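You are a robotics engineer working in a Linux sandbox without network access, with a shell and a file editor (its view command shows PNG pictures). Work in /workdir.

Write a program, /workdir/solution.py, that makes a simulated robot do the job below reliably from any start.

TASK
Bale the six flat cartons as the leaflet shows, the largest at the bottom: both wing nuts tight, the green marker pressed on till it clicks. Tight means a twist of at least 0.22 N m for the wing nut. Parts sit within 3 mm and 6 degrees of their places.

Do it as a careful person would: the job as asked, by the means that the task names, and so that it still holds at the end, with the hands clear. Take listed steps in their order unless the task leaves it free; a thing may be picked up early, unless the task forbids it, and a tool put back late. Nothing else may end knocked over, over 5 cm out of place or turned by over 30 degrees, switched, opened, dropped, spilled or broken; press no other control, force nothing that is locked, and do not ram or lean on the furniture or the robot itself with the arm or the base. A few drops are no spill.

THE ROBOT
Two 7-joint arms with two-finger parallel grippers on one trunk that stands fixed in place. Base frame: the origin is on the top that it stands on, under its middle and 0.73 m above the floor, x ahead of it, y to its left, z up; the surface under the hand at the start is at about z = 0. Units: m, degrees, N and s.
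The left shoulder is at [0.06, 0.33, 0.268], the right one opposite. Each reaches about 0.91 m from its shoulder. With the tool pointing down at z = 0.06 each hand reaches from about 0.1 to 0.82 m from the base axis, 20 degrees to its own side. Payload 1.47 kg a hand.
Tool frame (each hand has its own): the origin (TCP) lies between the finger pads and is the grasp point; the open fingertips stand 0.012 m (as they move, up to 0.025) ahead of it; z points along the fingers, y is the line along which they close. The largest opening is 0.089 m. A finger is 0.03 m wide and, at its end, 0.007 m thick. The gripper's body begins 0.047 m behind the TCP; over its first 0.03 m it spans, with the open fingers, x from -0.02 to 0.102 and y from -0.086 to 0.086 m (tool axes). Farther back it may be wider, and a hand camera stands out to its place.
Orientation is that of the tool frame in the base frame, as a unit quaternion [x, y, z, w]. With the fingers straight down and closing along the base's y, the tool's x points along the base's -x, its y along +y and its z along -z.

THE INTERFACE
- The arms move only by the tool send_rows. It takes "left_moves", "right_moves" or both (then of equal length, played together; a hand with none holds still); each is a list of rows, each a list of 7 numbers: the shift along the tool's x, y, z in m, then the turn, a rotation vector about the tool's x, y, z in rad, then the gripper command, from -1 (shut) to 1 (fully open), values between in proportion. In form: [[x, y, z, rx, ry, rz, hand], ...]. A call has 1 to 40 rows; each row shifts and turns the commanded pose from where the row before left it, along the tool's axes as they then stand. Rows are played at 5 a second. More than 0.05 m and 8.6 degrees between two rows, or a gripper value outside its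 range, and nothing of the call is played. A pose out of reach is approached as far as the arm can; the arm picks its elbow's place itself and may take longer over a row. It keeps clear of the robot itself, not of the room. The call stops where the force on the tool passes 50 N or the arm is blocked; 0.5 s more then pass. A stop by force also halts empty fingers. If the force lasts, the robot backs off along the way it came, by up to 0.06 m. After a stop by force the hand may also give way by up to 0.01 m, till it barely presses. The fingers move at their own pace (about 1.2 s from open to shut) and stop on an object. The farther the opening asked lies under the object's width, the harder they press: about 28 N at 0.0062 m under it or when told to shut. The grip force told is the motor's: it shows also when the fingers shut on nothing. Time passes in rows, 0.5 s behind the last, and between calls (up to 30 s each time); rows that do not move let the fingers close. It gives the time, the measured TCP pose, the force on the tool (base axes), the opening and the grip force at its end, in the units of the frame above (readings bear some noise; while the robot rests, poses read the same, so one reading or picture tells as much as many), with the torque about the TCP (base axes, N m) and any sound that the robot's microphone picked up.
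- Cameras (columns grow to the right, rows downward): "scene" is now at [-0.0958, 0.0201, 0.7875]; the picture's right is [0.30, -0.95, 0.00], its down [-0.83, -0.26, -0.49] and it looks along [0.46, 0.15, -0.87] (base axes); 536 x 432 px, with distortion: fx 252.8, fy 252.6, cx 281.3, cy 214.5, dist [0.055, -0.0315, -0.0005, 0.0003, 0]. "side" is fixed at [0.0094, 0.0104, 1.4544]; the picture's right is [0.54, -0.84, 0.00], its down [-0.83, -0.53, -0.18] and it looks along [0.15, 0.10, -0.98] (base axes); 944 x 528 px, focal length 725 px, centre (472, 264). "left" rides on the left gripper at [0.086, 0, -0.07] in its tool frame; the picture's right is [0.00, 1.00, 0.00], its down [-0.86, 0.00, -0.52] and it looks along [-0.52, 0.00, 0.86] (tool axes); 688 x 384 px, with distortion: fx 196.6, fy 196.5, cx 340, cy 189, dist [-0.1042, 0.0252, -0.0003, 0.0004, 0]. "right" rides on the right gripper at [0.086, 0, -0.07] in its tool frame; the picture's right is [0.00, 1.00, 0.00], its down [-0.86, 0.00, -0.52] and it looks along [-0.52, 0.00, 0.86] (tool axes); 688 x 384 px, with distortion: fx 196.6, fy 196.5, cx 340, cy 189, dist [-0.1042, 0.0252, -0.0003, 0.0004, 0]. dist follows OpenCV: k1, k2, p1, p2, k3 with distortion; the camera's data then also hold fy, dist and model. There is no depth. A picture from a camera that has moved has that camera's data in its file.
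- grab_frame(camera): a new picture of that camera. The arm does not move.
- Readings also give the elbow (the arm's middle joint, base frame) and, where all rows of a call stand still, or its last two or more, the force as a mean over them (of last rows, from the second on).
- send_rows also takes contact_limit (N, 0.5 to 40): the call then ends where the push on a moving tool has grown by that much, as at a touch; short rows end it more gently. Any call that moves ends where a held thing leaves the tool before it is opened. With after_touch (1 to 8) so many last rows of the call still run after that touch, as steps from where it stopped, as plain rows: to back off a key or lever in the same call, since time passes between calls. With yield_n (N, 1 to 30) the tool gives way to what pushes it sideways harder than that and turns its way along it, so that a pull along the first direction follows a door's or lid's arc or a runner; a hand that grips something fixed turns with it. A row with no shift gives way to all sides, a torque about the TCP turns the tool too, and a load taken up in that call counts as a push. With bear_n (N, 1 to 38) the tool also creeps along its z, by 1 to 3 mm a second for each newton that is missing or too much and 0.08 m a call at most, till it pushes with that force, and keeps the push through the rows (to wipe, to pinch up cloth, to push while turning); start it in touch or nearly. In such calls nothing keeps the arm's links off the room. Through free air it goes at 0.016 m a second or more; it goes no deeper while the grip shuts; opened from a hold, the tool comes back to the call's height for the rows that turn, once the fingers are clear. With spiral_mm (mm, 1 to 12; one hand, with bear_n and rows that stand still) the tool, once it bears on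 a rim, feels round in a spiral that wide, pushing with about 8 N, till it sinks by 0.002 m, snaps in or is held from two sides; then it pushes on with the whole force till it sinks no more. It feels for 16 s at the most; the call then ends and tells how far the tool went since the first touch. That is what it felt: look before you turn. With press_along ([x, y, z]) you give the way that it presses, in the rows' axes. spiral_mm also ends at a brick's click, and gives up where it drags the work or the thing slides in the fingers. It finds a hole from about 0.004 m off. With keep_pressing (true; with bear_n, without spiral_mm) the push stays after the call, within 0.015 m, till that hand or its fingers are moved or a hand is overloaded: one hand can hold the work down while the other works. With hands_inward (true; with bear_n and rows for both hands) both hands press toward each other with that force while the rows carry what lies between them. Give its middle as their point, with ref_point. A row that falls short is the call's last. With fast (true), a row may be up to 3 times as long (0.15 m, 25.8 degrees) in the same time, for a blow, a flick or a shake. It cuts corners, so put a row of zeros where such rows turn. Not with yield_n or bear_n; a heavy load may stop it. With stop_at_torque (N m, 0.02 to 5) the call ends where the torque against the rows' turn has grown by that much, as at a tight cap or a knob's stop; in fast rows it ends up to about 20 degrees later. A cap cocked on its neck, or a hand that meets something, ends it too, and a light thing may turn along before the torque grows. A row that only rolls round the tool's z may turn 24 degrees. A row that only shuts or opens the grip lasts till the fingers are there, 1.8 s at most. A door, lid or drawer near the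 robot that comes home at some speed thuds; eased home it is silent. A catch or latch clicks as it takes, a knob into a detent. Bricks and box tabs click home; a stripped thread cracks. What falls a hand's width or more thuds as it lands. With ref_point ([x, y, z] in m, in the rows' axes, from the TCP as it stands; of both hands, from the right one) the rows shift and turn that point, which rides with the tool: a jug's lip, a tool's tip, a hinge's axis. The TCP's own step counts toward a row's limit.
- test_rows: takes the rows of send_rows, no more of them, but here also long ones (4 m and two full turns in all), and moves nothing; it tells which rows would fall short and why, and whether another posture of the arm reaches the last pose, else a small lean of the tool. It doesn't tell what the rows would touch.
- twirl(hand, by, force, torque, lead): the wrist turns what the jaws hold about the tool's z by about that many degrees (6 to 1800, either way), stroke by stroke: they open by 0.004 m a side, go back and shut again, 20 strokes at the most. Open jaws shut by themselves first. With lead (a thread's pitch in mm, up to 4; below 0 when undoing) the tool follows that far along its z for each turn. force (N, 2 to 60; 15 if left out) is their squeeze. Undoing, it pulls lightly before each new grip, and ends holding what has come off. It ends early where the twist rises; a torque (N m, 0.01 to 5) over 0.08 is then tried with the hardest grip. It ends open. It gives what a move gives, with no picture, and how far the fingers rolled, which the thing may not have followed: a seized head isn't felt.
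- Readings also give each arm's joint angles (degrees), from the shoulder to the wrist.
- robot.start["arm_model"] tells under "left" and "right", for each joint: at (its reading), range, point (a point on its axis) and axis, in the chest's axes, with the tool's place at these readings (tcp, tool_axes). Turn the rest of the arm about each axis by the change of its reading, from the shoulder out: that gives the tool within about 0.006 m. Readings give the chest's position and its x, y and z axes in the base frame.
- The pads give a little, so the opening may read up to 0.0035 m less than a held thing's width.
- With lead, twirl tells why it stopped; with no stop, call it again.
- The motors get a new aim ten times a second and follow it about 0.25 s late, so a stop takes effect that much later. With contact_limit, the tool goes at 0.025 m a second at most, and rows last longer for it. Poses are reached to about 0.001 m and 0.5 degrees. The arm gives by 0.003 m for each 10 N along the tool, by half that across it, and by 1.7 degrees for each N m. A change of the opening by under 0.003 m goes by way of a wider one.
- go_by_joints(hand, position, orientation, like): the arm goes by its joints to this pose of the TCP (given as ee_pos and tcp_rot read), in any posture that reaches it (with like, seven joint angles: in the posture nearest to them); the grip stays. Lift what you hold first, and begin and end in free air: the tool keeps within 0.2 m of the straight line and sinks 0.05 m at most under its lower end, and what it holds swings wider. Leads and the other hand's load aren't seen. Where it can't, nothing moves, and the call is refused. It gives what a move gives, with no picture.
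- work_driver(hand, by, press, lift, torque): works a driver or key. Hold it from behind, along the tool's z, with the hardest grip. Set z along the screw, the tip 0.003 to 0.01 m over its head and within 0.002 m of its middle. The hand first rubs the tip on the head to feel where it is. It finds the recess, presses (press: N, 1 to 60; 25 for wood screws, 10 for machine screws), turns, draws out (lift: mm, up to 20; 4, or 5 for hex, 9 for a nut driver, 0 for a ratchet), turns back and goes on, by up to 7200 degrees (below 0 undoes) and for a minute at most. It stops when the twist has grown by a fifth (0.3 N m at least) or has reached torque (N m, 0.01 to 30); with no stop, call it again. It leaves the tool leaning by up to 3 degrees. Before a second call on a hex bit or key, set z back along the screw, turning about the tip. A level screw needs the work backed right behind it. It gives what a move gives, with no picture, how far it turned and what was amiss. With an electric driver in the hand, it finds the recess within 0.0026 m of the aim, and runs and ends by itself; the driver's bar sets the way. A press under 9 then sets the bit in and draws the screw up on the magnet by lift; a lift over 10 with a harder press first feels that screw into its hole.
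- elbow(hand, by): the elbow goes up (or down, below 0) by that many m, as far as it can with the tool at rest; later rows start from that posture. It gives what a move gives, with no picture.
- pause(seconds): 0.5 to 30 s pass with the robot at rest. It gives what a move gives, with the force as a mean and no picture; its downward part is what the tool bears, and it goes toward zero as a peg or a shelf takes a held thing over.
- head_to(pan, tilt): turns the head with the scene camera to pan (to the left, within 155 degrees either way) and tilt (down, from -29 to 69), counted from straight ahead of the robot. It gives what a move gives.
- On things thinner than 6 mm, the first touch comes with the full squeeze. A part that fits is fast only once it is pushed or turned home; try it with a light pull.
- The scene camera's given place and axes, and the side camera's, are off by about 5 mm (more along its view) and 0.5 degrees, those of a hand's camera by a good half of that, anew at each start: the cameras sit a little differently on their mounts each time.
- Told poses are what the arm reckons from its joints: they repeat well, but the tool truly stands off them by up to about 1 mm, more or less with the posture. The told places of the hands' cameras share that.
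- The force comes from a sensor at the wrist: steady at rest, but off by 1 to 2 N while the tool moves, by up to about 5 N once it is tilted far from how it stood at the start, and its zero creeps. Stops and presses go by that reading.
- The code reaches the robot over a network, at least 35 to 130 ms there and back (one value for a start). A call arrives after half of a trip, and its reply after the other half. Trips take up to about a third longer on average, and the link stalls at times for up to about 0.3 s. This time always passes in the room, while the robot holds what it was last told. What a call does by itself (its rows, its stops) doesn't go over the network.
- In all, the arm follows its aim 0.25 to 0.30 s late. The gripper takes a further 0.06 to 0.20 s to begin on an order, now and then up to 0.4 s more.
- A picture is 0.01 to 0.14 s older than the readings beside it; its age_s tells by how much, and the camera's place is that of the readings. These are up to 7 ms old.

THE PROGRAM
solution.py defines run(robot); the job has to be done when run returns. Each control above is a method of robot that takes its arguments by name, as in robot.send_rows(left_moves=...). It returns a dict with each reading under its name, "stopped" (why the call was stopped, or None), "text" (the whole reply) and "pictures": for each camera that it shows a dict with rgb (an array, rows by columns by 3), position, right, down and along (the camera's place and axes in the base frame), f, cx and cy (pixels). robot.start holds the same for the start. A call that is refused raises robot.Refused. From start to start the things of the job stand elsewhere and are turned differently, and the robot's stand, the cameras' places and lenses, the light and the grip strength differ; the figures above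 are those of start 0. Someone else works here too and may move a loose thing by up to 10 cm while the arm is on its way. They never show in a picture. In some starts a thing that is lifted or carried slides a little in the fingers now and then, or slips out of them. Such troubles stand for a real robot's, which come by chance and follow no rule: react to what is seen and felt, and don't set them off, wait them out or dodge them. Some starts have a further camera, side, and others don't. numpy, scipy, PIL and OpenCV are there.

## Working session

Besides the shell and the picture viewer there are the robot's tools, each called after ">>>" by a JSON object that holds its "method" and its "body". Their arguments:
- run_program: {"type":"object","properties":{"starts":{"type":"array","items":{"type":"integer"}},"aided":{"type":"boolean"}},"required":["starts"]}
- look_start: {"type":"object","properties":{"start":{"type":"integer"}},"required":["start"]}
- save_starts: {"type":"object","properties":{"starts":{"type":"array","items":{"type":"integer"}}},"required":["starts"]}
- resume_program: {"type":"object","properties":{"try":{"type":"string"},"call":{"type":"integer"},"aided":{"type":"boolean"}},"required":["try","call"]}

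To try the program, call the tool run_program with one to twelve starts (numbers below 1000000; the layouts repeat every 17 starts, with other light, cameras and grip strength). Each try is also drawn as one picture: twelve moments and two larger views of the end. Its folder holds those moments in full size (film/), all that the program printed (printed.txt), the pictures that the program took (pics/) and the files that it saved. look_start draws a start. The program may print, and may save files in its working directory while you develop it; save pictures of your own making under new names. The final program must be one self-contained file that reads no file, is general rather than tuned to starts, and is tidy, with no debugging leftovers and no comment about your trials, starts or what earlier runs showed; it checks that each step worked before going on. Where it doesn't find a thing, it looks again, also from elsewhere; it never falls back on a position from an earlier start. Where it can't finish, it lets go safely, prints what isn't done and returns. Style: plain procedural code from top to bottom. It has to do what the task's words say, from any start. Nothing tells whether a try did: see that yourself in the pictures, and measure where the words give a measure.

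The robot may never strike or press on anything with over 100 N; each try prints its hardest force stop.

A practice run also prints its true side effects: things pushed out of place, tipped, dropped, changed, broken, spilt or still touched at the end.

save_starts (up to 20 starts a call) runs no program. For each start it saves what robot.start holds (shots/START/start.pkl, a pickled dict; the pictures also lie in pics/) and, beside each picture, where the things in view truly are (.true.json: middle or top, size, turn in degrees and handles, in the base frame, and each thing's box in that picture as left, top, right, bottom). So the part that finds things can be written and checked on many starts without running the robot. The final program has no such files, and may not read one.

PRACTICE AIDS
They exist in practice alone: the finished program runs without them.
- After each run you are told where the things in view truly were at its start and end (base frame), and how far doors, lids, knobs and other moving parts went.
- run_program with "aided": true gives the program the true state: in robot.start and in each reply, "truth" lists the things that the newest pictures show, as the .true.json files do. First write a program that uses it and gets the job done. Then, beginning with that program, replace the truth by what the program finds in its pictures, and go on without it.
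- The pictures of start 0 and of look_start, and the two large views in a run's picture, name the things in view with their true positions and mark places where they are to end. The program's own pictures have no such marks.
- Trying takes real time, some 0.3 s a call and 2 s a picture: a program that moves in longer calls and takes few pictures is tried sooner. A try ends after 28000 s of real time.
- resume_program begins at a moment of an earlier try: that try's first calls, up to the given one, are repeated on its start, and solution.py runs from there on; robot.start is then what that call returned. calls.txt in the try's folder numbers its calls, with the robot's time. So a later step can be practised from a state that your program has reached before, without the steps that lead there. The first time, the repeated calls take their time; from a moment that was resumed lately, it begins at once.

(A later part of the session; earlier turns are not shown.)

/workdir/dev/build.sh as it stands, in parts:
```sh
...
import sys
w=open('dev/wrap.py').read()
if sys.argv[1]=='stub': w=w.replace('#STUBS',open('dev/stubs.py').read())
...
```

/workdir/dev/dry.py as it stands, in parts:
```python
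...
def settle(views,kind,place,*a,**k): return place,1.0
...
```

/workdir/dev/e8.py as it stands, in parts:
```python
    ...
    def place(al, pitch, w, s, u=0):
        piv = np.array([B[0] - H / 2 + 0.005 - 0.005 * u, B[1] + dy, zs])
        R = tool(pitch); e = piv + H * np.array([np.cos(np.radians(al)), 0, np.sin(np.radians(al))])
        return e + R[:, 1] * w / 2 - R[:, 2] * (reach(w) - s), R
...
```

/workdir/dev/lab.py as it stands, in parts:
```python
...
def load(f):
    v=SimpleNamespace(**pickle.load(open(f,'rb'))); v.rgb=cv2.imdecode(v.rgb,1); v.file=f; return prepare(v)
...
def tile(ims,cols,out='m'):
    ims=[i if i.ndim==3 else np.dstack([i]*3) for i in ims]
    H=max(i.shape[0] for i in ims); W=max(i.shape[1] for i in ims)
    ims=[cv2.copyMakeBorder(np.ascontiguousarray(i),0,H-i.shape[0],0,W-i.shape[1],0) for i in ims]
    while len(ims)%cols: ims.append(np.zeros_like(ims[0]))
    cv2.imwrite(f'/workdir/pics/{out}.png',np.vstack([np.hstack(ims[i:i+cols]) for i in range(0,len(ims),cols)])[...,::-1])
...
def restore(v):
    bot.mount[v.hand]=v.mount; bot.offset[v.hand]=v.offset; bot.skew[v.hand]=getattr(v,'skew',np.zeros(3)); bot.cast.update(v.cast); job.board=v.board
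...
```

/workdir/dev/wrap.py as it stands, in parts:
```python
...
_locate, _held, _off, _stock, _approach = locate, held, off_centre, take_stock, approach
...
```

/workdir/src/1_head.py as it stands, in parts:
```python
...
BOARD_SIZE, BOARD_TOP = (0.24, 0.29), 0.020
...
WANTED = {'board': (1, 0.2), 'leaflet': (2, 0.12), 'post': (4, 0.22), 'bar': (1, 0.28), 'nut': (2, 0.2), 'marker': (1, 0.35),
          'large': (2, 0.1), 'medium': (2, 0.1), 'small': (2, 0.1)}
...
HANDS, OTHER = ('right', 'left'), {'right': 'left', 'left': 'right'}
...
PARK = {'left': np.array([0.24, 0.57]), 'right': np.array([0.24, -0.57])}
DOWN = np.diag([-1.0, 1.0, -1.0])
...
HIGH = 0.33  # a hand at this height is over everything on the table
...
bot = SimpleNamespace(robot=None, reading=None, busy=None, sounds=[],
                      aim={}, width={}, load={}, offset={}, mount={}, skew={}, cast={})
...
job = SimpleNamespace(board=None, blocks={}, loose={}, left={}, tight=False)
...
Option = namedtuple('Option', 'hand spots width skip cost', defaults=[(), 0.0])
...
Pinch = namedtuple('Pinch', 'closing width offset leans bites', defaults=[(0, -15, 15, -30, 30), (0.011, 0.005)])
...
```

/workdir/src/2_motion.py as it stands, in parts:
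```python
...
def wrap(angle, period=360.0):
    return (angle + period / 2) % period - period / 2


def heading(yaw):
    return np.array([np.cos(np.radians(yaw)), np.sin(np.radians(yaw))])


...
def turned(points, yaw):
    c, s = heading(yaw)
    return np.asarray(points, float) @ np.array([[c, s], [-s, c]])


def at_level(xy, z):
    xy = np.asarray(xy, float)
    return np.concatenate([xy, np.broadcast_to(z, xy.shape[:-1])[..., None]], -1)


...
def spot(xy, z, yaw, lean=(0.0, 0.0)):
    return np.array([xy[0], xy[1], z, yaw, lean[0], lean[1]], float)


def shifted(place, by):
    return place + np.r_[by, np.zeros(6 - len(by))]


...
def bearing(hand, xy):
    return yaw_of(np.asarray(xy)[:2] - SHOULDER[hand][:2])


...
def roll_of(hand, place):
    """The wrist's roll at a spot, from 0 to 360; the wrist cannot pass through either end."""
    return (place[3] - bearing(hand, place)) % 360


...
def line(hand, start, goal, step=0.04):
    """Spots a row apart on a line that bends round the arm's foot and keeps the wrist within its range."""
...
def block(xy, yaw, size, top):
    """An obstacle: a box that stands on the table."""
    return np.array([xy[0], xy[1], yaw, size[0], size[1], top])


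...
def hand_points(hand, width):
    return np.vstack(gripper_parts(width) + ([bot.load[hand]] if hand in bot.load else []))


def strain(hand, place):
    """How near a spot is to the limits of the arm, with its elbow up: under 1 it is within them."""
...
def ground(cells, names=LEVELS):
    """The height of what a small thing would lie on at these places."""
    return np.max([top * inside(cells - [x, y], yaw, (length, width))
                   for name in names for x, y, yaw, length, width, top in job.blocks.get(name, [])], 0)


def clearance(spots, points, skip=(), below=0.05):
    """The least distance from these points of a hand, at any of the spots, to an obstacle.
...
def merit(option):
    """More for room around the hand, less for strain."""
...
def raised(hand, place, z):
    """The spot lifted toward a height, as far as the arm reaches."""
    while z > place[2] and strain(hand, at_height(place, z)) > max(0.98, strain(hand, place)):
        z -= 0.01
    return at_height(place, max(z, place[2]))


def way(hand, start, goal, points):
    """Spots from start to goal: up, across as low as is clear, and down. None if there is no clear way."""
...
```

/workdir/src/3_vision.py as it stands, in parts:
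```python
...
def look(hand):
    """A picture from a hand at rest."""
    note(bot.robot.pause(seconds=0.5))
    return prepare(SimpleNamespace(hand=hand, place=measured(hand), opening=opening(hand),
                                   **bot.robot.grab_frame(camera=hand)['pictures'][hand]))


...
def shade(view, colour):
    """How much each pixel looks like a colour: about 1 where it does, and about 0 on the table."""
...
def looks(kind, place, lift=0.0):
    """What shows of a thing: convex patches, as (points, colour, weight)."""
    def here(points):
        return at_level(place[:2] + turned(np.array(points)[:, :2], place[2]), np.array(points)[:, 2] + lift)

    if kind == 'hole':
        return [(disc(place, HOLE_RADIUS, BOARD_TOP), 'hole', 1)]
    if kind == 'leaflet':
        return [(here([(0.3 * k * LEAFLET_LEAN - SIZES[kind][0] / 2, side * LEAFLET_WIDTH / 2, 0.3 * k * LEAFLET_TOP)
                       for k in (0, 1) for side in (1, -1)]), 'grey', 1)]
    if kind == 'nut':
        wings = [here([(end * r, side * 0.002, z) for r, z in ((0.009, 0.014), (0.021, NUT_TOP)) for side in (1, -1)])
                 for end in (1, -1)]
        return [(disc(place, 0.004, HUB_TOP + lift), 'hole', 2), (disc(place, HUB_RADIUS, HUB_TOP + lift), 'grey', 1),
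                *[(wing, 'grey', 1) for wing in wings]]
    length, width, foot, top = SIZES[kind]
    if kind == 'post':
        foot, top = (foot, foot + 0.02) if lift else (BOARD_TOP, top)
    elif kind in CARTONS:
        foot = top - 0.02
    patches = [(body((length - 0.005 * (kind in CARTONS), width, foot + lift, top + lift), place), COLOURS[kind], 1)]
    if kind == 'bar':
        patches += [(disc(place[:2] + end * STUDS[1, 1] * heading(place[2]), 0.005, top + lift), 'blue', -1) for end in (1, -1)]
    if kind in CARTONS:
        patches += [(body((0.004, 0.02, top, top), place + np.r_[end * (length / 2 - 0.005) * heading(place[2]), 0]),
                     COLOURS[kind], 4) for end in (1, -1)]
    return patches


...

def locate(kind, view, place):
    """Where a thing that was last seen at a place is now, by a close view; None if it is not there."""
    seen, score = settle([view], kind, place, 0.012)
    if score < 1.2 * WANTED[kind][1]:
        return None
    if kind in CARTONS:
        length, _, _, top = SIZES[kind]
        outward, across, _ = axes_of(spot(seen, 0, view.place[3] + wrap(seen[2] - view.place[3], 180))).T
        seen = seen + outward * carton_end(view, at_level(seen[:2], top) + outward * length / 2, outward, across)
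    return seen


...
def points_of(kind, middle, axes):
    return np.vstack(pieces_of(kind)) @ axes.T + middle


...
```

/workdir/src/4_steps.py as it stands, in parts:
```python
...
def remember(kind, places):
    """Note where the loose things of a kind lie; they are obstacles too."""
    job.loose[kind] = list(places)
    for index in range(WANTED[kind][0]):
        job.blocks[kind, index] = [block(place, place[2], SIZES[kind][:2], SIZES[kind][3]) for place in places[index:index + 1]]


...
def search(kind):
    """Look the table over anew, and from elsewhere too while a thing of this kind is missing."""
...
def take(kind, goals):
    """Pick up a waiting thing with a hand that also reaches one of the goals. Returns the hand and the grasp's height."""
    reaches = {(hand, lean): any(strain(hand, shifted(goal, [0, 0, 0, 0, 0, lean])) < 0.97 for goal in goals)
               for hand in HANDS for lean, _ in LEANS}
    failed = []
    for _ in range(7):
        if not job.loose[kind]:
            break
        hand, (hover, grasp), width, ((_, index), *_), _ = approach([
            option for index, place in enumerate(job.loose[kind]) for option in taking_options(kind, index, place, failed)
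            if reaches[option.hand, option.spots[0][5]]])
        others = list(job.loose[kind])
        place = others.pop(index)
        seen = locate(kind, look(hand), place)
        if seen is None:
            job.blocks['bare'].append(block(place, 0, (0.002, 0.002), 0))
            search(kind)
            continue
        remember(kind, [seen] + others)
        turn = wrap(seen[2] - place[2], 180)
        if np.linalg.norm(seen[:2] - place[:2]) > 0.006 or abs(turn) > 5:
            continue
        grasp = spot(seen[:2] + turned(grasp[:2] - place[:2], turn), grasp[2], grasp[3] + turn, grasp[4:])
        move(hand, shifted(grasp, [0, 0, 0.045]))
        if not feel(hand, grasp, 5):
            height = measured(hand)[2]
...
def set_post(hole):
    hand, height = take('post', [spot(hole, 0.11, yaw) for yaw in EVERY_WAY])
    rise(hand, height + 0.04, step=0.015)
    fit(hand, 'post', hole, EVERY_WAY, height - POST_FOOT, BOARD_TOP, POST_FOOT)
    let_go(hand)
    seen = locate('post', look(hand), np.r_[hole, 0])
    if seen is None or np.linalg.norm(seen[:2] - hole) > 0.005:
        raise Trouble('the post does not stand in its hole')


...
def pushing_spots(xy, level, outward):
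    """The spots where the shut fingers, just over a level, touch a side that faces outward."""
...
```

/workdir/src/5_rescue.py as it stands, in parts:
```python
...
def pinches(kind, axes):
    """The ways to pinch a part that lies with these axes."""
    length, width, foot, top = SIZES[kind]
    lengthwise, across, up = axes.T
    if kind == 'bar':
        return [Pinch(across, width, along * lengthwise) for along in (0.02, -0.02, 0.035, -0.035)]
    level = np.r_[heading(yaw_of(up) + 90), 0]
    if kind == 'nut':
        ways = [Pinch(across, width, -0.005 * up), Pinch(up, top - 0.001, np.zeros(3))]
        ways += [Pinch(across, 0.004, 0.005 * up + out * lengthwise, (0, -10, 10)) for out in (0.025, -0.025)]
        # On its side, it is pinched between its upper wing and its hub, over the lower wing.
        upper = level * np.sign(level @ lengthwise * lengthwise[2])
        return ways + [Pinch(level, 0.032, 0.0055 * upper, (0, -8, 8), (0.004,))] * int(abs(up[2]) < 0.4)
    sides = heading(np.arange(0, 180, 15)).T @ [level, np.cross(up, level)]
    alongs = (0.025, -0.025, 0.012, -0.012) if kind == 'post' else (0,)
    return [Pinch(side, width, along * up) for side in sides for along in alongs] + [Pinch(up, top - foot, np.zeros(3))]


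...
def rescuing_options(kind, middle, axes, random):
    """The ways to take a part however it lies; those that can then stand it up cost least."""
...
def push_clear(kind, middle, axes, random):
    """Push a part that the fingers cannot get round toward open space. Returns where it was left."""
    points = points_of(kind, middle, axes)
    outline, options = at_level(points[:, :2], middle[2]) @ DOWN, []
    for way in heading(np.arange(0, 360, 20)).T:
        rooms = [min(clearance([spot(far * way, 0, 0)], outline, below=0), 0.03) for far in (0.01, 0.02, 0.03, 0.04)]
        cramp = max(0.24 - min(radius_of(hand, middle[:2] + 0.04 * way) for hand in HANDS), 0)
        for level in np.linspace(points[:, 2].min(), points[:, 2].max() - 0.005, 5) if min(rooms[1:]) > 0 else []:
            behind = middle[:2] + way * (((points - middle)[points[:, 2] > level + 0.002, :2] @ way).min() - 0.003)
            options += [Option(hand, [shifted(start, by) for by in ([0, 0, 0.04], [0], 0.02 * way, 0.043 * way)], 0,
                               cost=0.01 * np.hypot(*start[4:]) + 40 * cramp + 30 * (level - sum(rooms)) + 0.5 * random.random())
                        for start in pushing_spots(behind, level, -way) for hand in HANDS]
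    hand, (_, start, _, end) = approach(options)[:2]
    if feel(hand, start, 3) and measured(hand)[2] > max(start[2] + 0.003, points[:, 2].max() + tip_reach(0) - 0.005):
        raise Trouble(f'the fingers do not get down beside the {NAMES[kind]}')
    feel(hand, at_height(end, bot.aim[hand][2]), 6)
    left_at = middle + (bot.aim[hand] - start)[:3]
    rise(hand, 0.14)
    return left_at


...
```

```bash
cd /workdir && grep -vE "^ *[0-9]+ +[0-9.]+ +(\. |look|TEST)" runs/049_start63/log.txt | sed -E 's/ +/ /g' | awk '$1>=255 && $1<=300' | cut -c1-200 | head -30; grep -E "board" runs/049_start63/log.txt | head -2 | cut -c1-300; ls runs/049_start60/v | sed -n '60,110p' | tr '\n' ' '
```

```text
 262 510.2 pose_of post near [0.482 0.188 0.01 ] -> [0.488 0.1649 0.0099] tilt 76 axis 108 xyaw -142 share 0.45 truth ([0.488, 0.164, 0.008], -166.0, 90) [0. 0.9 1.9] 0.7s
 262 510.2 pose_of post near [0.494 0.14 0.01 ] -> [0.4895 0.1656 0.0047] tilt 105 axis 98 xyaw -158 share 0.45 truth ([0.488, 0.164, 0.008], -166.0, 90) [ 1.5 1.6 -3.3] 0.7s
 262 510.2 pose_of post near [0.12 0.61 0.01] -> [0.1165 0.6088 0.0148] tilt 134 axis 134 xyaw -65 share 0.08 truth ([0.213, 0.26, 0.043], 65.0, 180) [-96.5 348.8 -28.2] 0.6s
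 262 510.2 pose_of post near [0.148 0.686 0.01 ] -> [ 0.13 0.7244 -0.0317] tilt 47 axis -70 xyaw 6 share 0.04 truth ([0.213, 0.26, 0.043], 65.0, 180) [-83. 464.4 -74.7] 0.6s
 262 510.2 pose_of post near [0.448 0.682 0.01 ] -> [ 0.4597 0.7043 -0.0254] tilt 47 axis -103 xyaw 50 share 0.04 truth ([0.213, 0.26, 0.043], 65.0, 180) [246.7 444.3 -68.4] 0.6s
 262 510.2 pose_of post near [0.178 0.548 0.01 ] -> [0.1212 0.6045 0.0156] tilt 144 axis 133 xyaw -154 share 0.08 truth ([0.213, 0.26, 0.043], 65.0, 180) [-91.8 344.5 -27.4] 0.7s
 262 510.2 > close_views post [0.4895 0.1656 0.0047]
 264 518.0 chose left [ 0.4895 0.1656 0.1197 49.0599 0. 0. ] 0.0888 room 0.0193 strain 0.66
 268 523.0 chose left [ 0.4895 0.1656 0.1197 129.0599 0. 0. ] 0.0888 room 0.0169 strain 0.41
 272 528.3 chose left [ 0.4895 0.1656 0.1197 239.0599 0. 0. ] 0.0888 room 0.0157 strain 0.48
 274 529.5 pose_of post near [0.49 0.166 0.005] -> [0.4884 0.1652 0.008 ] tilt 89 axis -77 xyaw 13 share 0.46 truth ([0.488, 0.164, 0.008], -166.0, 90) [ 0.4 1.2 -0. ] 0.6s
 274 529.5 > push_clear post [0.4884 0.1652 0.008 ]
 274 529.5 ! push_clear Trouble('no hand can get there')
 274 529.5 > free_hands 
 276 536.9 > track_down post [0.4884 0.1652 0.008 ]
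 276 536.9 > close_views post [0.4884 0.1652 0.008 ]
 278 543.3 chose left [ 0.4884 0.1652 0.123 48.9569 0. 0. ] 0.0888 room 0.0208 strain 0.66
 282 547.8 chose left [ 0.4884 0.1652 0.123 128.9569 0. 0. ] 0.0888 room 0.0181 strain 0.40
 286 553.1 chose left [ 0.4884 0.1652 0.123 238.9569 0. 0. ] 0.0888 room 0.0169 strain 0.48
 288 554.3 pose_of post near [0.488 0.165 0.008] -> [0.4882 0.1653 0.0074] tilt 89 axis -77 xyaw 13 share 0.47 truth ([0.488, 0.164, 0.008], -166.0, 90) [ 0.2 1.3 -0.6] 0.6s
 288 554.3 > push_clear post [0.4882 0.1653 0.0074]
 288 554.3 ! push_clear Trouble('no hand can get there')
 288 554.3 > free_hands 
 290 561.2 > track_down post [0.4882 0.1653 0.0074]
 290 561.2 > close_views post [0.4882 0.1653 0.0074]
 292 567.3 chose left [ 0.4882 0.1653 0.1224 48.967 0. 0. ] 0.0888 room 0.0210 strain 0.66
 296 572.3 chose left [ 0.4882 0.1653 0.1224 128.967 0. 0. ] 0.0888 room 0.0183 strain 0.41
 300 577.8 chose left [ 0.4882 0.1653 0.1224 238.967 0. 0. ] 0.0888 room 0.0171 strain 0.48
  70   131.0  board [0.3151 0.2008 0.0148] offsets {'right': array([ 0.0007, -0.0006,  0.0002]), 'left': array([-0.0007,  0.0006,  0.    ])} leaflets [array([ 0.6144, -0.5829, -0.3   ]), array([0.6011, 0.225 , 0.7   ])] ([0.601, 0.224, 0.133], -90.0, 0)
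060_search_post.pkl 061_search_post.pkl 062_search_post.pkl 063_search_post.pkl 064_search_post.pkl 065_search_post.pkl 066_take_post.pkl 067_search_post.pkl 068_search_post.pkl 069_search_post.pkl 070_search_post.pkl 071_search_post.pkl 072_search_post.pkl 073_search_post.pkl 074_search_post.pkl 075_search_post.pkl 076_search_post.pkl 077_search_post.pkl 078_search_post.pkl 079_search_post.pkl 080_search_post.pkl 081_search_post.pkl 082_search_post.pkl 083_take_post.pkl 084_search_post.pkl 085_search_post.pkl 086_search_post.pkl 087_search_post.pkl 088_search_post.pkl 089_search_post.pkl 090_search_post.pkl 091_search_post.pkl 092_search_post.pkl 093_search_post.pkl 094_search_post.pkl 095_search_post.pkl 096_search_post.pkl 097_search_post.pkl 098_search_post.pkl 099_search_post.pkl 100_take_post.pkl 101_search_post.pkl 102_search_post.pkl 103_search_post.pkl 104_search_post.pkl 105_search_post.pkl 106_search_post.pkl 107_search_post.pkl 108_search_post.pkl 109_search_post.pkl 110_search_post.pkl 
```

```bash
cd /workdir && cat > dev/t31.py <<'E'
exec(open('/workdir/dev/lab.py').read())
def ck(run,i=-1):
    b,j=pickle.load(open(sorted(glob.glob(f'runs/{run}/ck/*.pkl'))[i],'rb')); vars(bot).update(b); vars(job).update(j); bot.load.clear()
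ck('049_start88')
remember('post',[])
s=spot([0.5146,-0.1991],0.1595,-165); g=spot(PARK['left'],HIGH,bearing('left',PARK['left'])+np.clip(roll_of('left',s),120,240))
P=hand_points('left',0.0435); print('88 start room',clearance([s],P),'strain',strain('left',s),raised('left',s,0.33),way('left',s,g,P) is not None)
ck('049_start63'); print([b.round(3).tolist() for b in job.blocks['leaflet'][6:9]])
m=np.array([0.4884,0.1652,0.008]); up=np.r_[heading(-77),0]; x=np.r_[heading(13),0]; A=np.c_[x,np.cross(up,x),up]
t=time.time(); print(len(rescuing_options('post',m,A,np.random.default_rng(0))),time.time()-t)
def approach(options):
    sc=np.array([merit(o) for o in options]); print('push options',len(options),(sc>-np.inf).sum()); raise Trouble
try: push_clear('post',m,A,np.random.default_rng(0))
except Trouble: pass
print(clearance([spot((0,0),0,0)],at_level(points_of('post',m,A)[:,:2],m[2])@DOWN,below=0))
ims=[]
for n in ('066','083'):
    v=load(glob.glob(f'runs/049_start60/v/{n}_*')[0]); restore(v); im=v.rgb.copy()
    p,sc=settle([v],'post',np.array([0.626,-0.246,0]),0.012); print(p,sc)
    ims+=[im,(shade(v,'yellow').clip(0,1)*255*v.free).astype(np.uint8)]
tile(ims,2)
E
python dev/t31.py
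```

```text
88 start room 0.036903467875616186 strain 0.9663986714094728 [   0.515   -0.199    0.17  -165.       0.       0.   ] False
[[0.601, 0.225, 0.7, 0.193, 0.42, 0.044], [0.615, 0.225, 0.7, 0.165, 0.42, 0.088], [0.629, 0.225, 0.7, 0.136, 0.42, 0.132]]
0 1.3226561546325684
push options 600 0
0.000602777634814991
[ 0.63  -0.249  0.   ] 0.23101678340363863
[ 0.623 -0.243  0.   ] 0.2194620823580706
```

View /workdir/pics/m.png

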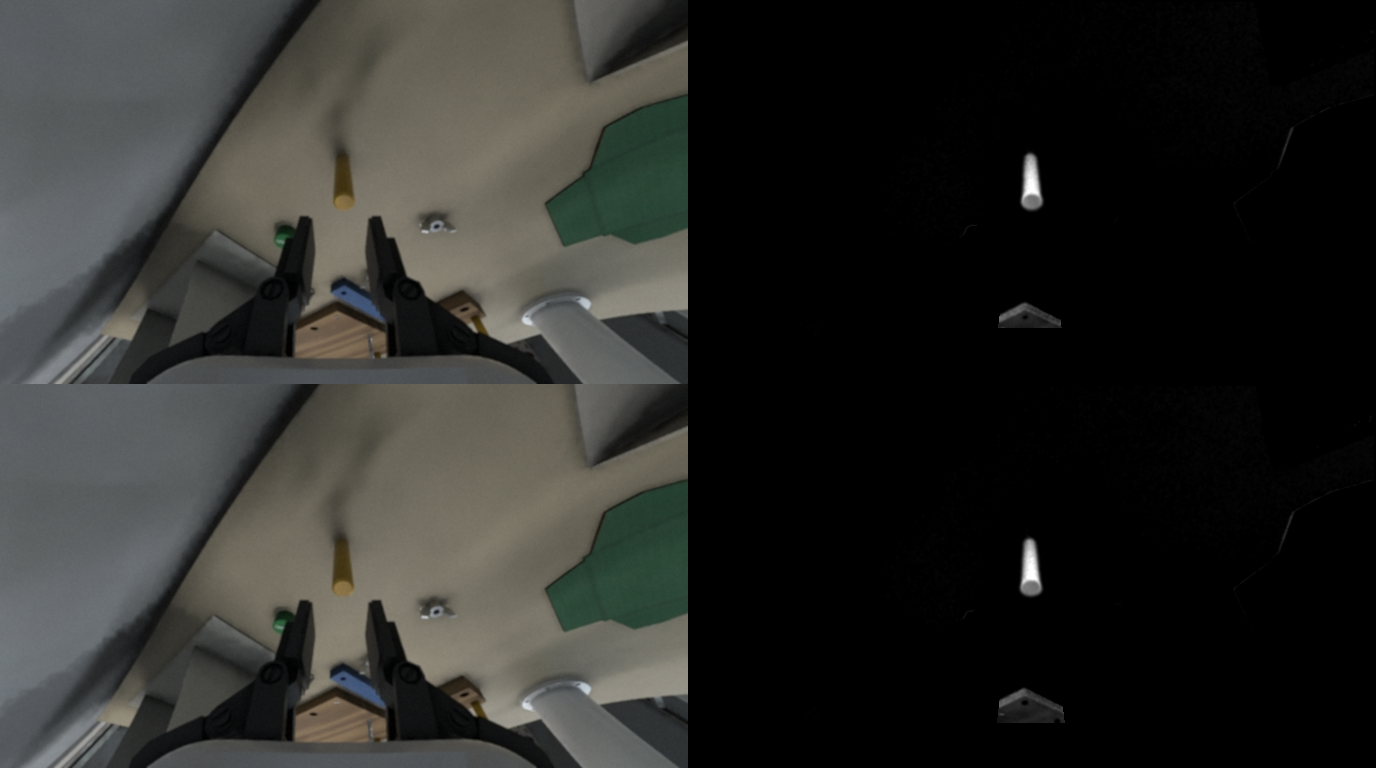

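```bash
cd /workdir && python - <<'E'
def rep(p,a,b):
    s=open(p).read(); assert s.count(a)==1,(p,a); open(p,'w').write(s.replace(a,b))
rep('src/3_vision.py','''    if kind == 'post':
        foot, top = (foot, foot + 0.02) if lift else (BOARD_TOP, top)
''','''    if kind == 'post':  # in the hand only its foot shows, and in a hole only what stands out
        free = job.blocks['holder'] and not ground(place[:2], ('holder', 'board'))
        foot, top = (foot, foot + 0.02) if lift else (0, top - foot) if free else (BOARD_TOP, top)
''')
rep('src/3_vision.py','''def locate(kind, view, place):
    """Where a thing that was last seen at a place is now, by a close view; None if it is not there."""
    seen, score = settle([view], kind, place, 0.012)
    if score < 1.2 * WANTED[kind][1]:
''','''def locate(kind, view, place, strict=True):
    """Where a thing that was last seen at a place is now, by a close view; None if it is not there."""
    seen, score = settle([view], kind, place, 0.012)
    if score < (1.2 if strict else 0.8) * WANTED[kind][1]:
''')
rep('src/4_steps.py','''    failed = []
    for _ in range(7):
        if not job.loose[kind]:
            break
''','''    failed, searches = [], 0
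    for _ in range(7):
        if not job.loose[kind] or searches > 2:
            break
''')
rep('src/4_steps.py','''        seen = locate(kind, look(hand), place)
        if seen is None:
            job.blocks['bare'].append(block(place, 0, (0.002, 0.002), 0))
            search(kind)
''','''        seen = locate(kind, look(hand), place, strict=searches == 0)
        if seen is None:
            job.blocks['bare'].append(block(place, 0, (0.002, 0.002), 0))
            failed.append(grasp)
            search(kind)
            searches += 1
''')
rep('src/4_steps.py','''    seen = locate('post', look(hand), np.r_[hole, 0])
''','''    seen = locate('post', look(hand), np.r_[hole, 0], strict=False)
''')
rep('src/5_rescue.py','''    return [Pinch(side, width, along * up) for side in sides for along in alongs] + [Pinch(up, top - foot, np.zeros(3))]
''','''    return ([Pinch(side, width, along * up) for side in sides for along in alongs]
            + [Pinch(up, top - foot, aside * level) for aside in (0, 0.012, -0.012)])
''')
rep('src/5_rescue.py','''                        for start in pushing_spots(behind, level, -way) for hand in HANDS]
''','''                        for start in starts for hand in HANDS]
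''')
rep('src/5_rescue.py','''            options += [Option(hand, [shifted(start, by)''','''            starts = [start for aside in (0, 0.011, -0.011)
                      for start in pushing_spots(behind + aside * turned(way, 90), level, -way)]
            options += [Option(hand, [shifted(start, by)''')
rep('dev/wrap.py','''def locate(kind, view, place):
    r = _locate(kind, view, place);''','''def locate(kind, view, place, strict=True):
    r = _locate(kind, view, place, strict);''')
E
cat >> dev/t31.py <<'E'
ck('049_start60',2)
for n in ('066','083'):
    v=load(glob.glob(f'runs/049_start60/v/{n}_*')[0]); restore(v); print(settle([v],'post',np.array([0.626,-0.246,0]),0.012))
ck('049_start88'); remember('post',[])
up=raised('left',s,0.33); mid=(up+g)/2; mid[3]=bearing('left',mid)+roll_of('left',s)
for p in line('left',up,raised('left',mid,0.33))[:12]:
    d={k:round(clearance([p],P,[n for n in job.blocks if n!=k]),3) for k in job.blocks}; print(p,min(d.items(),key=lambda x:x[1]))
E
python dev/t31.py
```

```text
88 start room 0.036903467875616186 strain 0.9663986714094728 [   0.515   -0.199    0.17  -165.       0.       0.   ] False
[[0.601, 0.225, 0.7, 0.193, 0.42, 0.044], [0.615, 0.225, 0.7, 0.165, 0.42, 0.088], [0.629, 0.225, 0.7, 0.136, 0.42, 0.132]]
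4 1.7361555099487305
push options 1800 40
0.000602777634814991
[ 0.627 -0.246  0.   ] 0.25426764708613947
[ 0.627 -0.246  0.   ] 0.25341195046428655
(array([ 0.627, -0.246,  0.   ]), np.float64(0.25426764708613947))
(array([ 0.627, -0.246,  0.   ]), np.float64(0.25341195046428655))
[  0.502  -0.164   0.185 196.151   0.      0.   ] ('leaflet', np.float64(0.005))
[  0.49   -0.129   0.199 197.427   0.      0.   ] ('leaflet', np.float64(0.0))
[  0.477  -0.094   0.214 198.85    0.      0.   ] ('leaflet', np.float64(0.0))
[  0.465  -0.059   0.228 200.443   0.      0.   ] ('leaflet', np.float64(0.018))
[  0.452  -0.024   0.243 202.236   0.      0.   ] ('leaflet', np.float64(0.039))
[  0.44    0.011   0.257 204.266   0.      0.   ] ('leaflet', np.float64(0.061))
[  0.427   0.046   0.272 206.576   0.      0.   ] ('leaflet', np.float64(0.115))
[  0.415   0.081   0.286 209.219   0.      0.   ] ('leaflet', np.float64(0.133))
[  0.402   0.116   0.301 212.259   0.      0.   ] ('leaflet', np.float64(0.166))
[  0.39    0.15    0.315 215.77    0.      0.   ] ('leaflet', np.float64(0.182))
[  0.377   0.185   0.33  219.839   0.      0.   ] ('leaflet', np.float64(0.2))
```

```bash
cd /workdir; cat src/2_motion.py; cat dev/t31.py; cat dev/build.sh
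```

```text
# ---------------------------------------------------------------- poses and moves

def wrap(angle, period=360.0):
    return (angle + period / 2) % period - period / 2


def heading(yaw):
    return np.array([np.cos(np.radians(yaw)), np.sin(np.radians(yaw))])


def yaw_of(vector):
    return np.degrees(np.arctan2(vector[1], vector[0]))


def turned(points, yaw):
    c, s = heading(yaw)
    return np.asarray(points, float) @ np.array([[c, s], [-s, c]])


def at_level(xy, z):
    xy = np.asarray(xy, float)
    return np.concatenate([xy, np.broadcast_to(z, xy.shape[:-1])[..., None]], -1)


def on_board(points):
    return job.board[:2] + turned(points, job.board[2])


def spot(xy, z, yaw, lean=(0.0, 0.0)):
    return np.array([xy[0], xy[1], z, yaw, lean[0], lean[1]], float)


def shifted(place, by):
    return place + np.r_[by, np.zeros(6 - len(by))]


def at_height(place, z):
    return shifted(place, [0, 0, z - place[2]])


def axes_of(place):
    """The tool's axes at a spot, as columns."""
    lean = Rotation.from_rotvec([place[4], place[5], 0], degrees=True)
    return (Rotation.from_euler('z', place[3], degrees=True) * lean).as_matrix() @ DOWN


def spot_of(point, axes):
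    """The spot at a point with these axes of the tool."""
    lean = np.cross([0, 0, -1], axes[:, 2]) / np.sinc(np.arccos(np.clip(-axes[2, 2], -1, 1)) / np.pi)
    yaw = yaw_of(Rotation.from_rotvec(-lean).as_matrix() @ axes @ DOWN[0])
    return np.r_[point, yaw, turned(np.degrees(lean[:2]), -yaw)]


def measured(hand):
    """The spot where the hand is, by the newest reading."""
    axes = Rotation.from_quat(bot.reading[hand + '_tcp_rot']).as_matrix()
    return spot_of(bot.reading[hand + '_ee_pos'] - bot.offset[hand], axes)


def bearing(hand, xy):
    return yaw_of(np.asarray(xy)[:2] - SHOULDER[hand][:2])


def radius_of(hand, xy):
    return np.linalg.norm(np.asarray(xy)[:2] - SHOULDER[hand][:2])


def within_reach(hand, xy, low=0.25, high=0.62):
    return SHOULDER[hand][:2] + np.clip(radius_of(hand, xy), low, high) * heading(bearing(hand, xy))


def roll_of(hand, place):
    """The wrist's roll at a spot, from 0 to 360; the wrist cannot pass through either end."""
    return (place[3] - bearing(hand, place)) % 360


def tip_reach(width):
    """How far the fingertips stand ahead of the TCP at this opening."""
    return np.sqrt(0.055 ** 2 - (width / 2 - 0.0089) ** 2) - 0.030


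def opening(hand):
    return bot.reading[hand + '_opening']


def note(reply):
    bot.reading = reply
    bot.sounds += [line for line in reply['text'].split('\n') if line.startswith('heard')]


def rows_for(hand, path):
    """The rows that lead a hand along a path of (spot, opening)."""
    last, rows = bot.aim[hand], []
    for place, width in path:
        axes = axes_of(last)
        turn = Rotation.from_matrix(axes.T @ axes_of(place)).as_rotvec()
        rows.append(np.r_[(place[:3] - last[:3]) @ axes, turn, np.clip(2 * width / OPEN - 1, -1, 1)].tolist())
        last = place
    return {hand + '_moves': rows}


def play(hand, path, **options):
    """Follow a path of (spot, opening). Returns why the hand was stopped, or None."""
    for first in range(0, len(path), 40):
        note(bot.robot.send_rows(**rows_for(hand, path[first:first + 40]), **options))
        last, bot.width[hand] = path[first:first + 40][-1]
        stopped = bot.reading['stopped']
        miss = measured(hand) - last
        miss[3] = wrap(miss[3])
        # Rows count from the commanded pose, which the readings show only with some scatter.
        lost = stopped or 'bear_n' in options or np.linalg.norm(miss[:3]) > 0.002 or np.abs(miss[3:]).max() > 2
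        bot.aim[hand] = last + miss * (1.0 if lost else 0.5)
        if hand in bot.load and (opening(hand) < 0.002 or 'left the tool' in (stopped or '')):
            raise Slipped('it slipped out of the fingers')
        if stopped:
            return stopped
    return None


def line(hand, start, goal, step=0.04):
    """Spots a row apart on a line that bends round the arm's foot and keeps the wrist within its range."""
    count = max(1, int(np.ceil(np.linalg.norm(goal[:3] - start[:3]) / step - 1e-6)))
    inner = min(radius_of(hand, start), radius_of(hand, goal), 0.25)
    while True:
        spots = np.linspace(start, goal, count + 1)
        spots[:, :2] = [within_reach(hand, place, inner, 1.0) for place in spots]
        rolls = np.linspace(roll_of(hand, start), roll_of(hand, goal), count + 1)
        spots[:, 3] = rolls + [bearing(hand, place) for place in spots]
        rows = np.diff(spots, axis=0)
        if np.linalg.norm(wrap(rows[:, 3:]), axis=1).max() < 8 and np.linalg.norm(rows[:, :3], axis=1).max() < 0.048:
            return list(spots[1:])
        count += 1


def move(hand, goal, width=None, step=0.04, **options):
    width = bot.width[hand] if width is None else width
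    return play(hand, [(place, width) for place in line(hand, bot.aim[hand], goal, step)], **options)


def feel(hand, goal, force, step=0.004):
    """Go slowly toward a spot; True if something stopped the hand on the way."""
    return move(hand, goal, step=step, contact_limit=force) is not None


def rise(hand, z, step=0.04):
    if bot.aim[hand][2] < z:
        move(hand, at_height(bot.aim[hand], z), step=step)


def grip(hand, width):
    """Open or shut the fingers. A fixed thing between them pulls the hand aside, but not its commanded pose."""
    aim = bot.aim[hand]
    play(hand, [(aim, width)])
    bot.aim[hand] = aim


def roll(hand, by, sink=0.0, rest=0, **options):
    """Turn the hand about the vertical, anticlockwise from above, and then rest for some rows."""
    aim, count = bot.aim[hand], int(np.ceil(abs(by) / 20))
    path = [(shifted(aim, [0, 0, -sink * i / count, by * i / count]), bot.width[hand]) for i in range(1, count + 1)]
    stopped = play(hand, path + path[-1:] * rest, **options)
    bot.aim[hand] = spot(aim, *bot.aim[hand][2:4], aim[4:])
    return stopped


def press(hand, force, **options):
    """Bear straight down with a force."""
    down = [*map(float, -axes_of(bot.aim[hand])[2])]
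    return play(hand, [(bot.aim[hand], bot.width[hand])] * 5, bear_n=force, press_along=down, **options)


# ---------------------------------------------------------------- keeping clear

def block(xy, yaw, size, top):
    """An obstacle: a box that stands on the table."""
    return np.array([xy[0], xy[1], yaw, size[0], size[1], top])


def box_points(x, y, z, gap=0.008):
    """Points that fill a box, so closely that a stud cannot pass between them."""
    ticks = [np.linspace(*ends, int(np.ptp(ends) / step) + 2) for ends, step in ((x, gap), (y, gap), (z, 2 * gap))]
    return np.stack(np.meshgrid(*ticks), -1).reshape(-1, 3)


def body(size, place):
    """Points on the sides of an upright box, or of a cylinder if it is as wide as it is long."""
    length, width, foot, top = size
    if length == width:
        rim = heading(np.arange(0, 360, 15)).T * width / 2
    else:
        rim = box_points((-length / 2, length / 2), (-width / 2, width / 2), (0, 0), 0.016)[::2, :2]
    heights = np.linspace(foot, top, int((top - foot) / 0.025) + 2)
    return np.vstack([at_level(place[:2] + turned(rim, place[2]), z) for z in heights])


def gripper_parts(width):
    """Points that fill the two fingers, the body, the camera and the wrist, in the tool's frame."""
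    tip, inner, knuckle = tip_reach(width), width / 2, 0.054 + 0.4 * width
    finger = np.vstack([box_points((-0.015, 0.015), (inner, inner + 0.007), (tip - 0.009, tip)),
                        box_points((-0.015, 0.015), (inner, inner + 0.013), (tip - 0.04, tip - 0.009)),
                        box_points((-0.015, 0.015), (inner, (inner + knuckle) / 2), (tip - 0.06, tip - 0.045)),
                        box_points((-0.015, 0.015), (inner, knuckle), (tip - 0.09, tip - 0.064))])
    return [finger, finger * [1, -1, 1], box_points((-0.03, 0.03), (-0.053, 0.053), (-0.08, -0.047)),
            box_points((0.04, 0.11), (-0.02, 0.02), (-0.095, -0.047), 0.012),
            box_points((-0.06, 0.04), (-0.053, 0.053), (-0.15, -0.08), 0.016),
            box_points((-0.045, 0.045), (-0.045, 0.045), (-0.32, -0.17), 0.03)]


def hand_points(hand, width):
    return np.vstack(gripper_parts(width) + ([bot.load[hand]] if hand in bot.load else []))


def strain(hand, place):
    """How near a spot is to the limits of the arm, with its elbow up: under 1 it is within them."""
    camera, _, along = axes_of(place).T
    back = place[:3] - 0.246 * along
    forearm = np.r_[heading(bearing(hand, back)), 0]
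    for _ in range(3):  # the wrist's middle lies off the tool's axis, on the side that the forearm comes from
        outward = forearm - along * (forearm @ along)
        outward /= np.linalg.norm(outward)
        arm = back - 0.076 * outward - SHOULDER[hand]
        stretch = np.linalg.norm(arm)
        slope = np.arcsin(arm[2] / stretch) - np.arccos(min((stretch ** 2 + 0.035) / (0.703 * stretch), 1)) - 0.22
        forearm = np.r_[np.cos(slope) * heading(yaw_of(arm)), np.sin(slope)]
    bend, spin = np.degrees(np.arccos(np.clip([forearm @ along, camera @ outward], -1, 1)))
    foot = np.interp(place[2], (0.06, 0.12), (0.195, 0.182))  # the room that the arm's own foot takes
    cramp = max(foot / radius_of(hand, back), 0.18 / radius_of(OTHER[hand], (back + place[:3]) / 2))
    return max(abs(stretch - 0.395) / 0.25, max(spin, abs(roll_of(hand, place) - 180)) / 166, (70 - bend) / 60, cramp)


def inside(offsets, yaw, size, margin=0.0):
    """Which offsets from a thing's middle lie within its footprint."""
    return (np.abs(turned(offsets, -yaw)) < np.array(size[:2]) / 2 + margin).all(-1)


def ground(cells, names=LEVELS):
    """The height of what a small thing would lie on at these places."""
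    return np.max([top * inside(cells - [x, y], yaw, (length, width))
                   for name in names for x, y, yaw, length, width, top in job.blocks.get(name, [])], 0)


def clearance(spots, points, skip=(), below=0.05):
    """The least distance from these points of a hand, at any of the spots, to an obstacle.

    Obstacles that end more than a given distance below all of the points do not count.
    """
    cloud = np.vstack([points @ axes_of(place).T + place[:3] for place in spots])
    least, lowest = 1.0, cloud[:, 2].min()
    for name, blocks in job.blocks.items():
        for x, y, yaw, length, width, top in ([] if name in skip else blocks):
            if top > lowest - below:
                near = cloud[cloud[:, 2] < top + 0.05]
                aside = (np.abs(turned(near[:, :2] - [x, y], -yaw)) - [length / 2, width / 2]).clip(0)
                least = min(least, np.hypot(np.hypot(*aside.T), np.maximum(near[:, 2] - top, 0)).min())
    return least


def merit(option):
    """More for room around the hand, less for strain."""
    worst = max(strain(option.hand, place) for place in option.spots)
    room = clearance(option.spots, hand_points(option.hand, option.width), option.skip, 0) if worst < 1 else 0
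    if room <= 0:
        return -np.inf
    return min(room / 0.015, 1) - max(worst - 0.75, 0) - 0.1 * worst + 0.1 * (option.hand == bot.busy) - option.cost


def raised(hand, place, z):
    """The spot lifted toward a height, as far as the arm reaches."""
    while z > place[2] and strain(hand, at_height(place, z)) > max(0.98, strain(hand, place)):
        z -= 0.01
    return at_height(place, max(z, place[2]))


def way(hand, start, goal, points):
    """Spots from start to goal: up, across as low as is clear, and down. None if there is no clear way."""
    wanted = np.clip(0.9 * clearance([start, goal], points), 0.003, 0.018)
    best, best_room = None, 0.0
    for z in np.arange(min(start[2], goal[2]), HIGH + 0.07, 0.03):
        up, down = raised(hand, start, z), raised(hand, goal, z)
        middle = (up + down) / 2
        middle[:2] = within_reach(hand, middle, min(radius_of(hand, up), radius_of(hand, down), 0.25), 1.0)
        for share in (0.5, 0, 1):
            middle[3] = bearing(hand, middle) + roll_of(hand, start) * (1 - share) + roll_of(hand, goal) * share
            across = line(hand, up, raised(hand, middle, z)) + line(hand, raised(hand, middle, z), down)
            room = clearance(across, points)
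            if room > best_room:
                best, best_room = line(hand, start, up) + across + line(hand, down, goal), room
            if room >= wanted:
                return best
    return best


def in_reach(hand, spots):
    path = [(place, bot.width[hand]) for place in spots[::-1][::len(spots) // 40 + 1][::-1]]
    return 'every row is in reach' in bot.robot.test_rows(**rows_for(hand, path))['text']


def way_to(hand, goal, width):
    """The way to a spot for a hand that first narrows its fingers, if they are to be narrower."""
    if hand not in bot.load and width < opening(hand) - 0.015:
        grip(hand, width)
    return way(hand, bot.aim[hand], goal, hand_points(hand, max(width, opening(hand))))


def follow(hand, spots, width):
    if spots is None:
        raise Trouble('there is no clear way for the hand')
    stopped = play(hand, [(place, 0 if hand in bot.load else width) for place in spots])
    if stopped or np.linalg.norm(measured(hand)[:3] - spots[-1][:3]) > 0.01:
        raise Trouble('the arm was held up on its way')
    if bot.reading[hand + '_elbow'][2] < 0.5 and abs(bot.reading[hand + '_joint angles'][2]) > 35:
        note(bot.robot.elbow(hand=hand, by=0.1))


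def travel(hand, goal, width=None):
    """Go to a spot in free air."""
    width = bot.width[hand] if width is None else width
    follow(hand, way_to(hand, goal, width), width)


def approach(options):
    """Go to the first spot of the best option that the arm can follow to its end. Returns that option."""
    scores = np.array([merit(option) for option in options])
    for index in np.argsort(-scores)[:np.sum(scores > -np.inf)]:
        hand, spots, width = options[index][:3]
        use(hand)
        path = way_to(hand, spots[0], width)
        if path is not None and in_reach(hand, path + spots[1:]):
            follow(hand, path, width)
            return options[index]
    raise Trouble('no hand can get there')


def raise_elbow(hand, goal):
    """Go to a high spot in the posture with the elbow over the shoulder."""
    side = 1 if hand == 'right' else -1
    like = [side * bearing(hand, goal), -25, 0, 125, 0, 80, side * (180 - roll_of(hand, goal))]
    note(bot.robot.go_by_joints(hand=hand, position=[*map(float, goal[:3] + bot.offset[hand])], like=[*map(float, like)],
                                orientation=[*map(float, Rotation.from_matrix(axes_of(goal)).as_quat())]))
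    bot.aim[hand] = measured(hand)


def park(hand):
    if np.linalg.norm(bot.aim[hand][:2] - PARK[hand]) > 0.02:
        travel(hand, spot(PARK[hand], HIGH, bearing(hand, PARK[hand]) + np.clip(roll_of(hand, bot.aim[hand]), 120, 240)))


def use(hand):
    """Get the other hand out of this one's way."""
    park(OTHER[hand])
    bot.busy = hand


exec(open('/workdir/dev/lab.py').read())
def ck(run,i=-1):
    b,j=pickle.load(open(sorted(glob.glob(f'runs/{run}/ck/*.pkl'))[i],'rb')); vars(bot).update(b); vars(job).update(j); bot.load.clear()
ck('049_start88')
remember('post',[])
s=spot([0.5146,-0.1991],0.1595,-165); g=spot(PARK['left'],HIGH,bearing('left',PARK['left'])+np.clip(roll_of('left',s),120,240))
P=hand_points('left',0.0435); print('88 start room',clearance([s],P),'strain',strain('left',s),raised('left',s,0.33),way('left',s,g,P) is not None)
ck('049_start63'); print([b.round(3).tolist() for b in job.blocks['leaflet'][6:9]])
m=np.array([0.4884,0.1652,0.008]); up=np.r_[heading(-77),0]; x=np.r_[heading(13),0]; A=np.c_[x,np.cross(up,x),up]
t=time.time(); print(len(rescuing_options('post',m,A,np.random.default_rng(0))),time.time()-t)
def approach(options):
    sc=np.array([merit(o) for o in options]); print('push options',len(options),(sc>-np.inf).sum()); raise Trouble
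try: push_clear('post',m,A,np.random.default_rng(0))
except Trouble: pass
print(clearance([spot((0,0),0,0)],at_level(points_of('post',m,A)[:,:2],m[2])@DOWN,below=0))
ims=[]
for n in ('066','083'):
    v=load(glob.glob(f'runs/049_start60/v/{n}_*')[0]); restore(v); im=v.rgb.copy()
    p,sc=settle([v],'post',np.array([0.626,-0.246,0]),0.012); print(p,sc)
    ims+=[im,(shade(v,'yellow').clip(0,1)*255*v.free).astype(np.uint8)]
tile(ims,2)
ck('049_start60',2)
for n in ('066','083'):
    v=load(glob.glob(f'runs/049_start60/v/{n}_*')[0]); restore(v); print(settle([v],'post',np.array([0.626,-0.246,0]),0.012))
ck('049_start88'); remember('post',[])
up=raised('left',s,0.33); mid=(up+g)/2; mid[3]=bearing('left',mid)+roll_of('left',s)
for p in line('left',up,raised('left',mid,0.33))[:12]:
    d={k:round(clearance([p],P,[n for n in job.blocks if n!=k]),3) for k in job.blocks}; print(p,min(d.items(),key=lambda x:x[1]))
#!/bin/bash
# build.sh [final|dev|stub] [extra.py]
cd /workdir; cat src/*.py > solution.py
[ "$1" = final ] && exit
python - "$@" <<'PY'
import sys
w=open('dev/wrap.py').read()
if sys.argv[1]=='stub': w=w.replace('#STUBS',open('dev/stubs.py').read())
if len(sys.argv)>2: w+=open(sys.argv[2]).read()
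open('solution.py','a').write(w)
PY
python -c "import ast;ast.parse(open('solution.py').read())"
```

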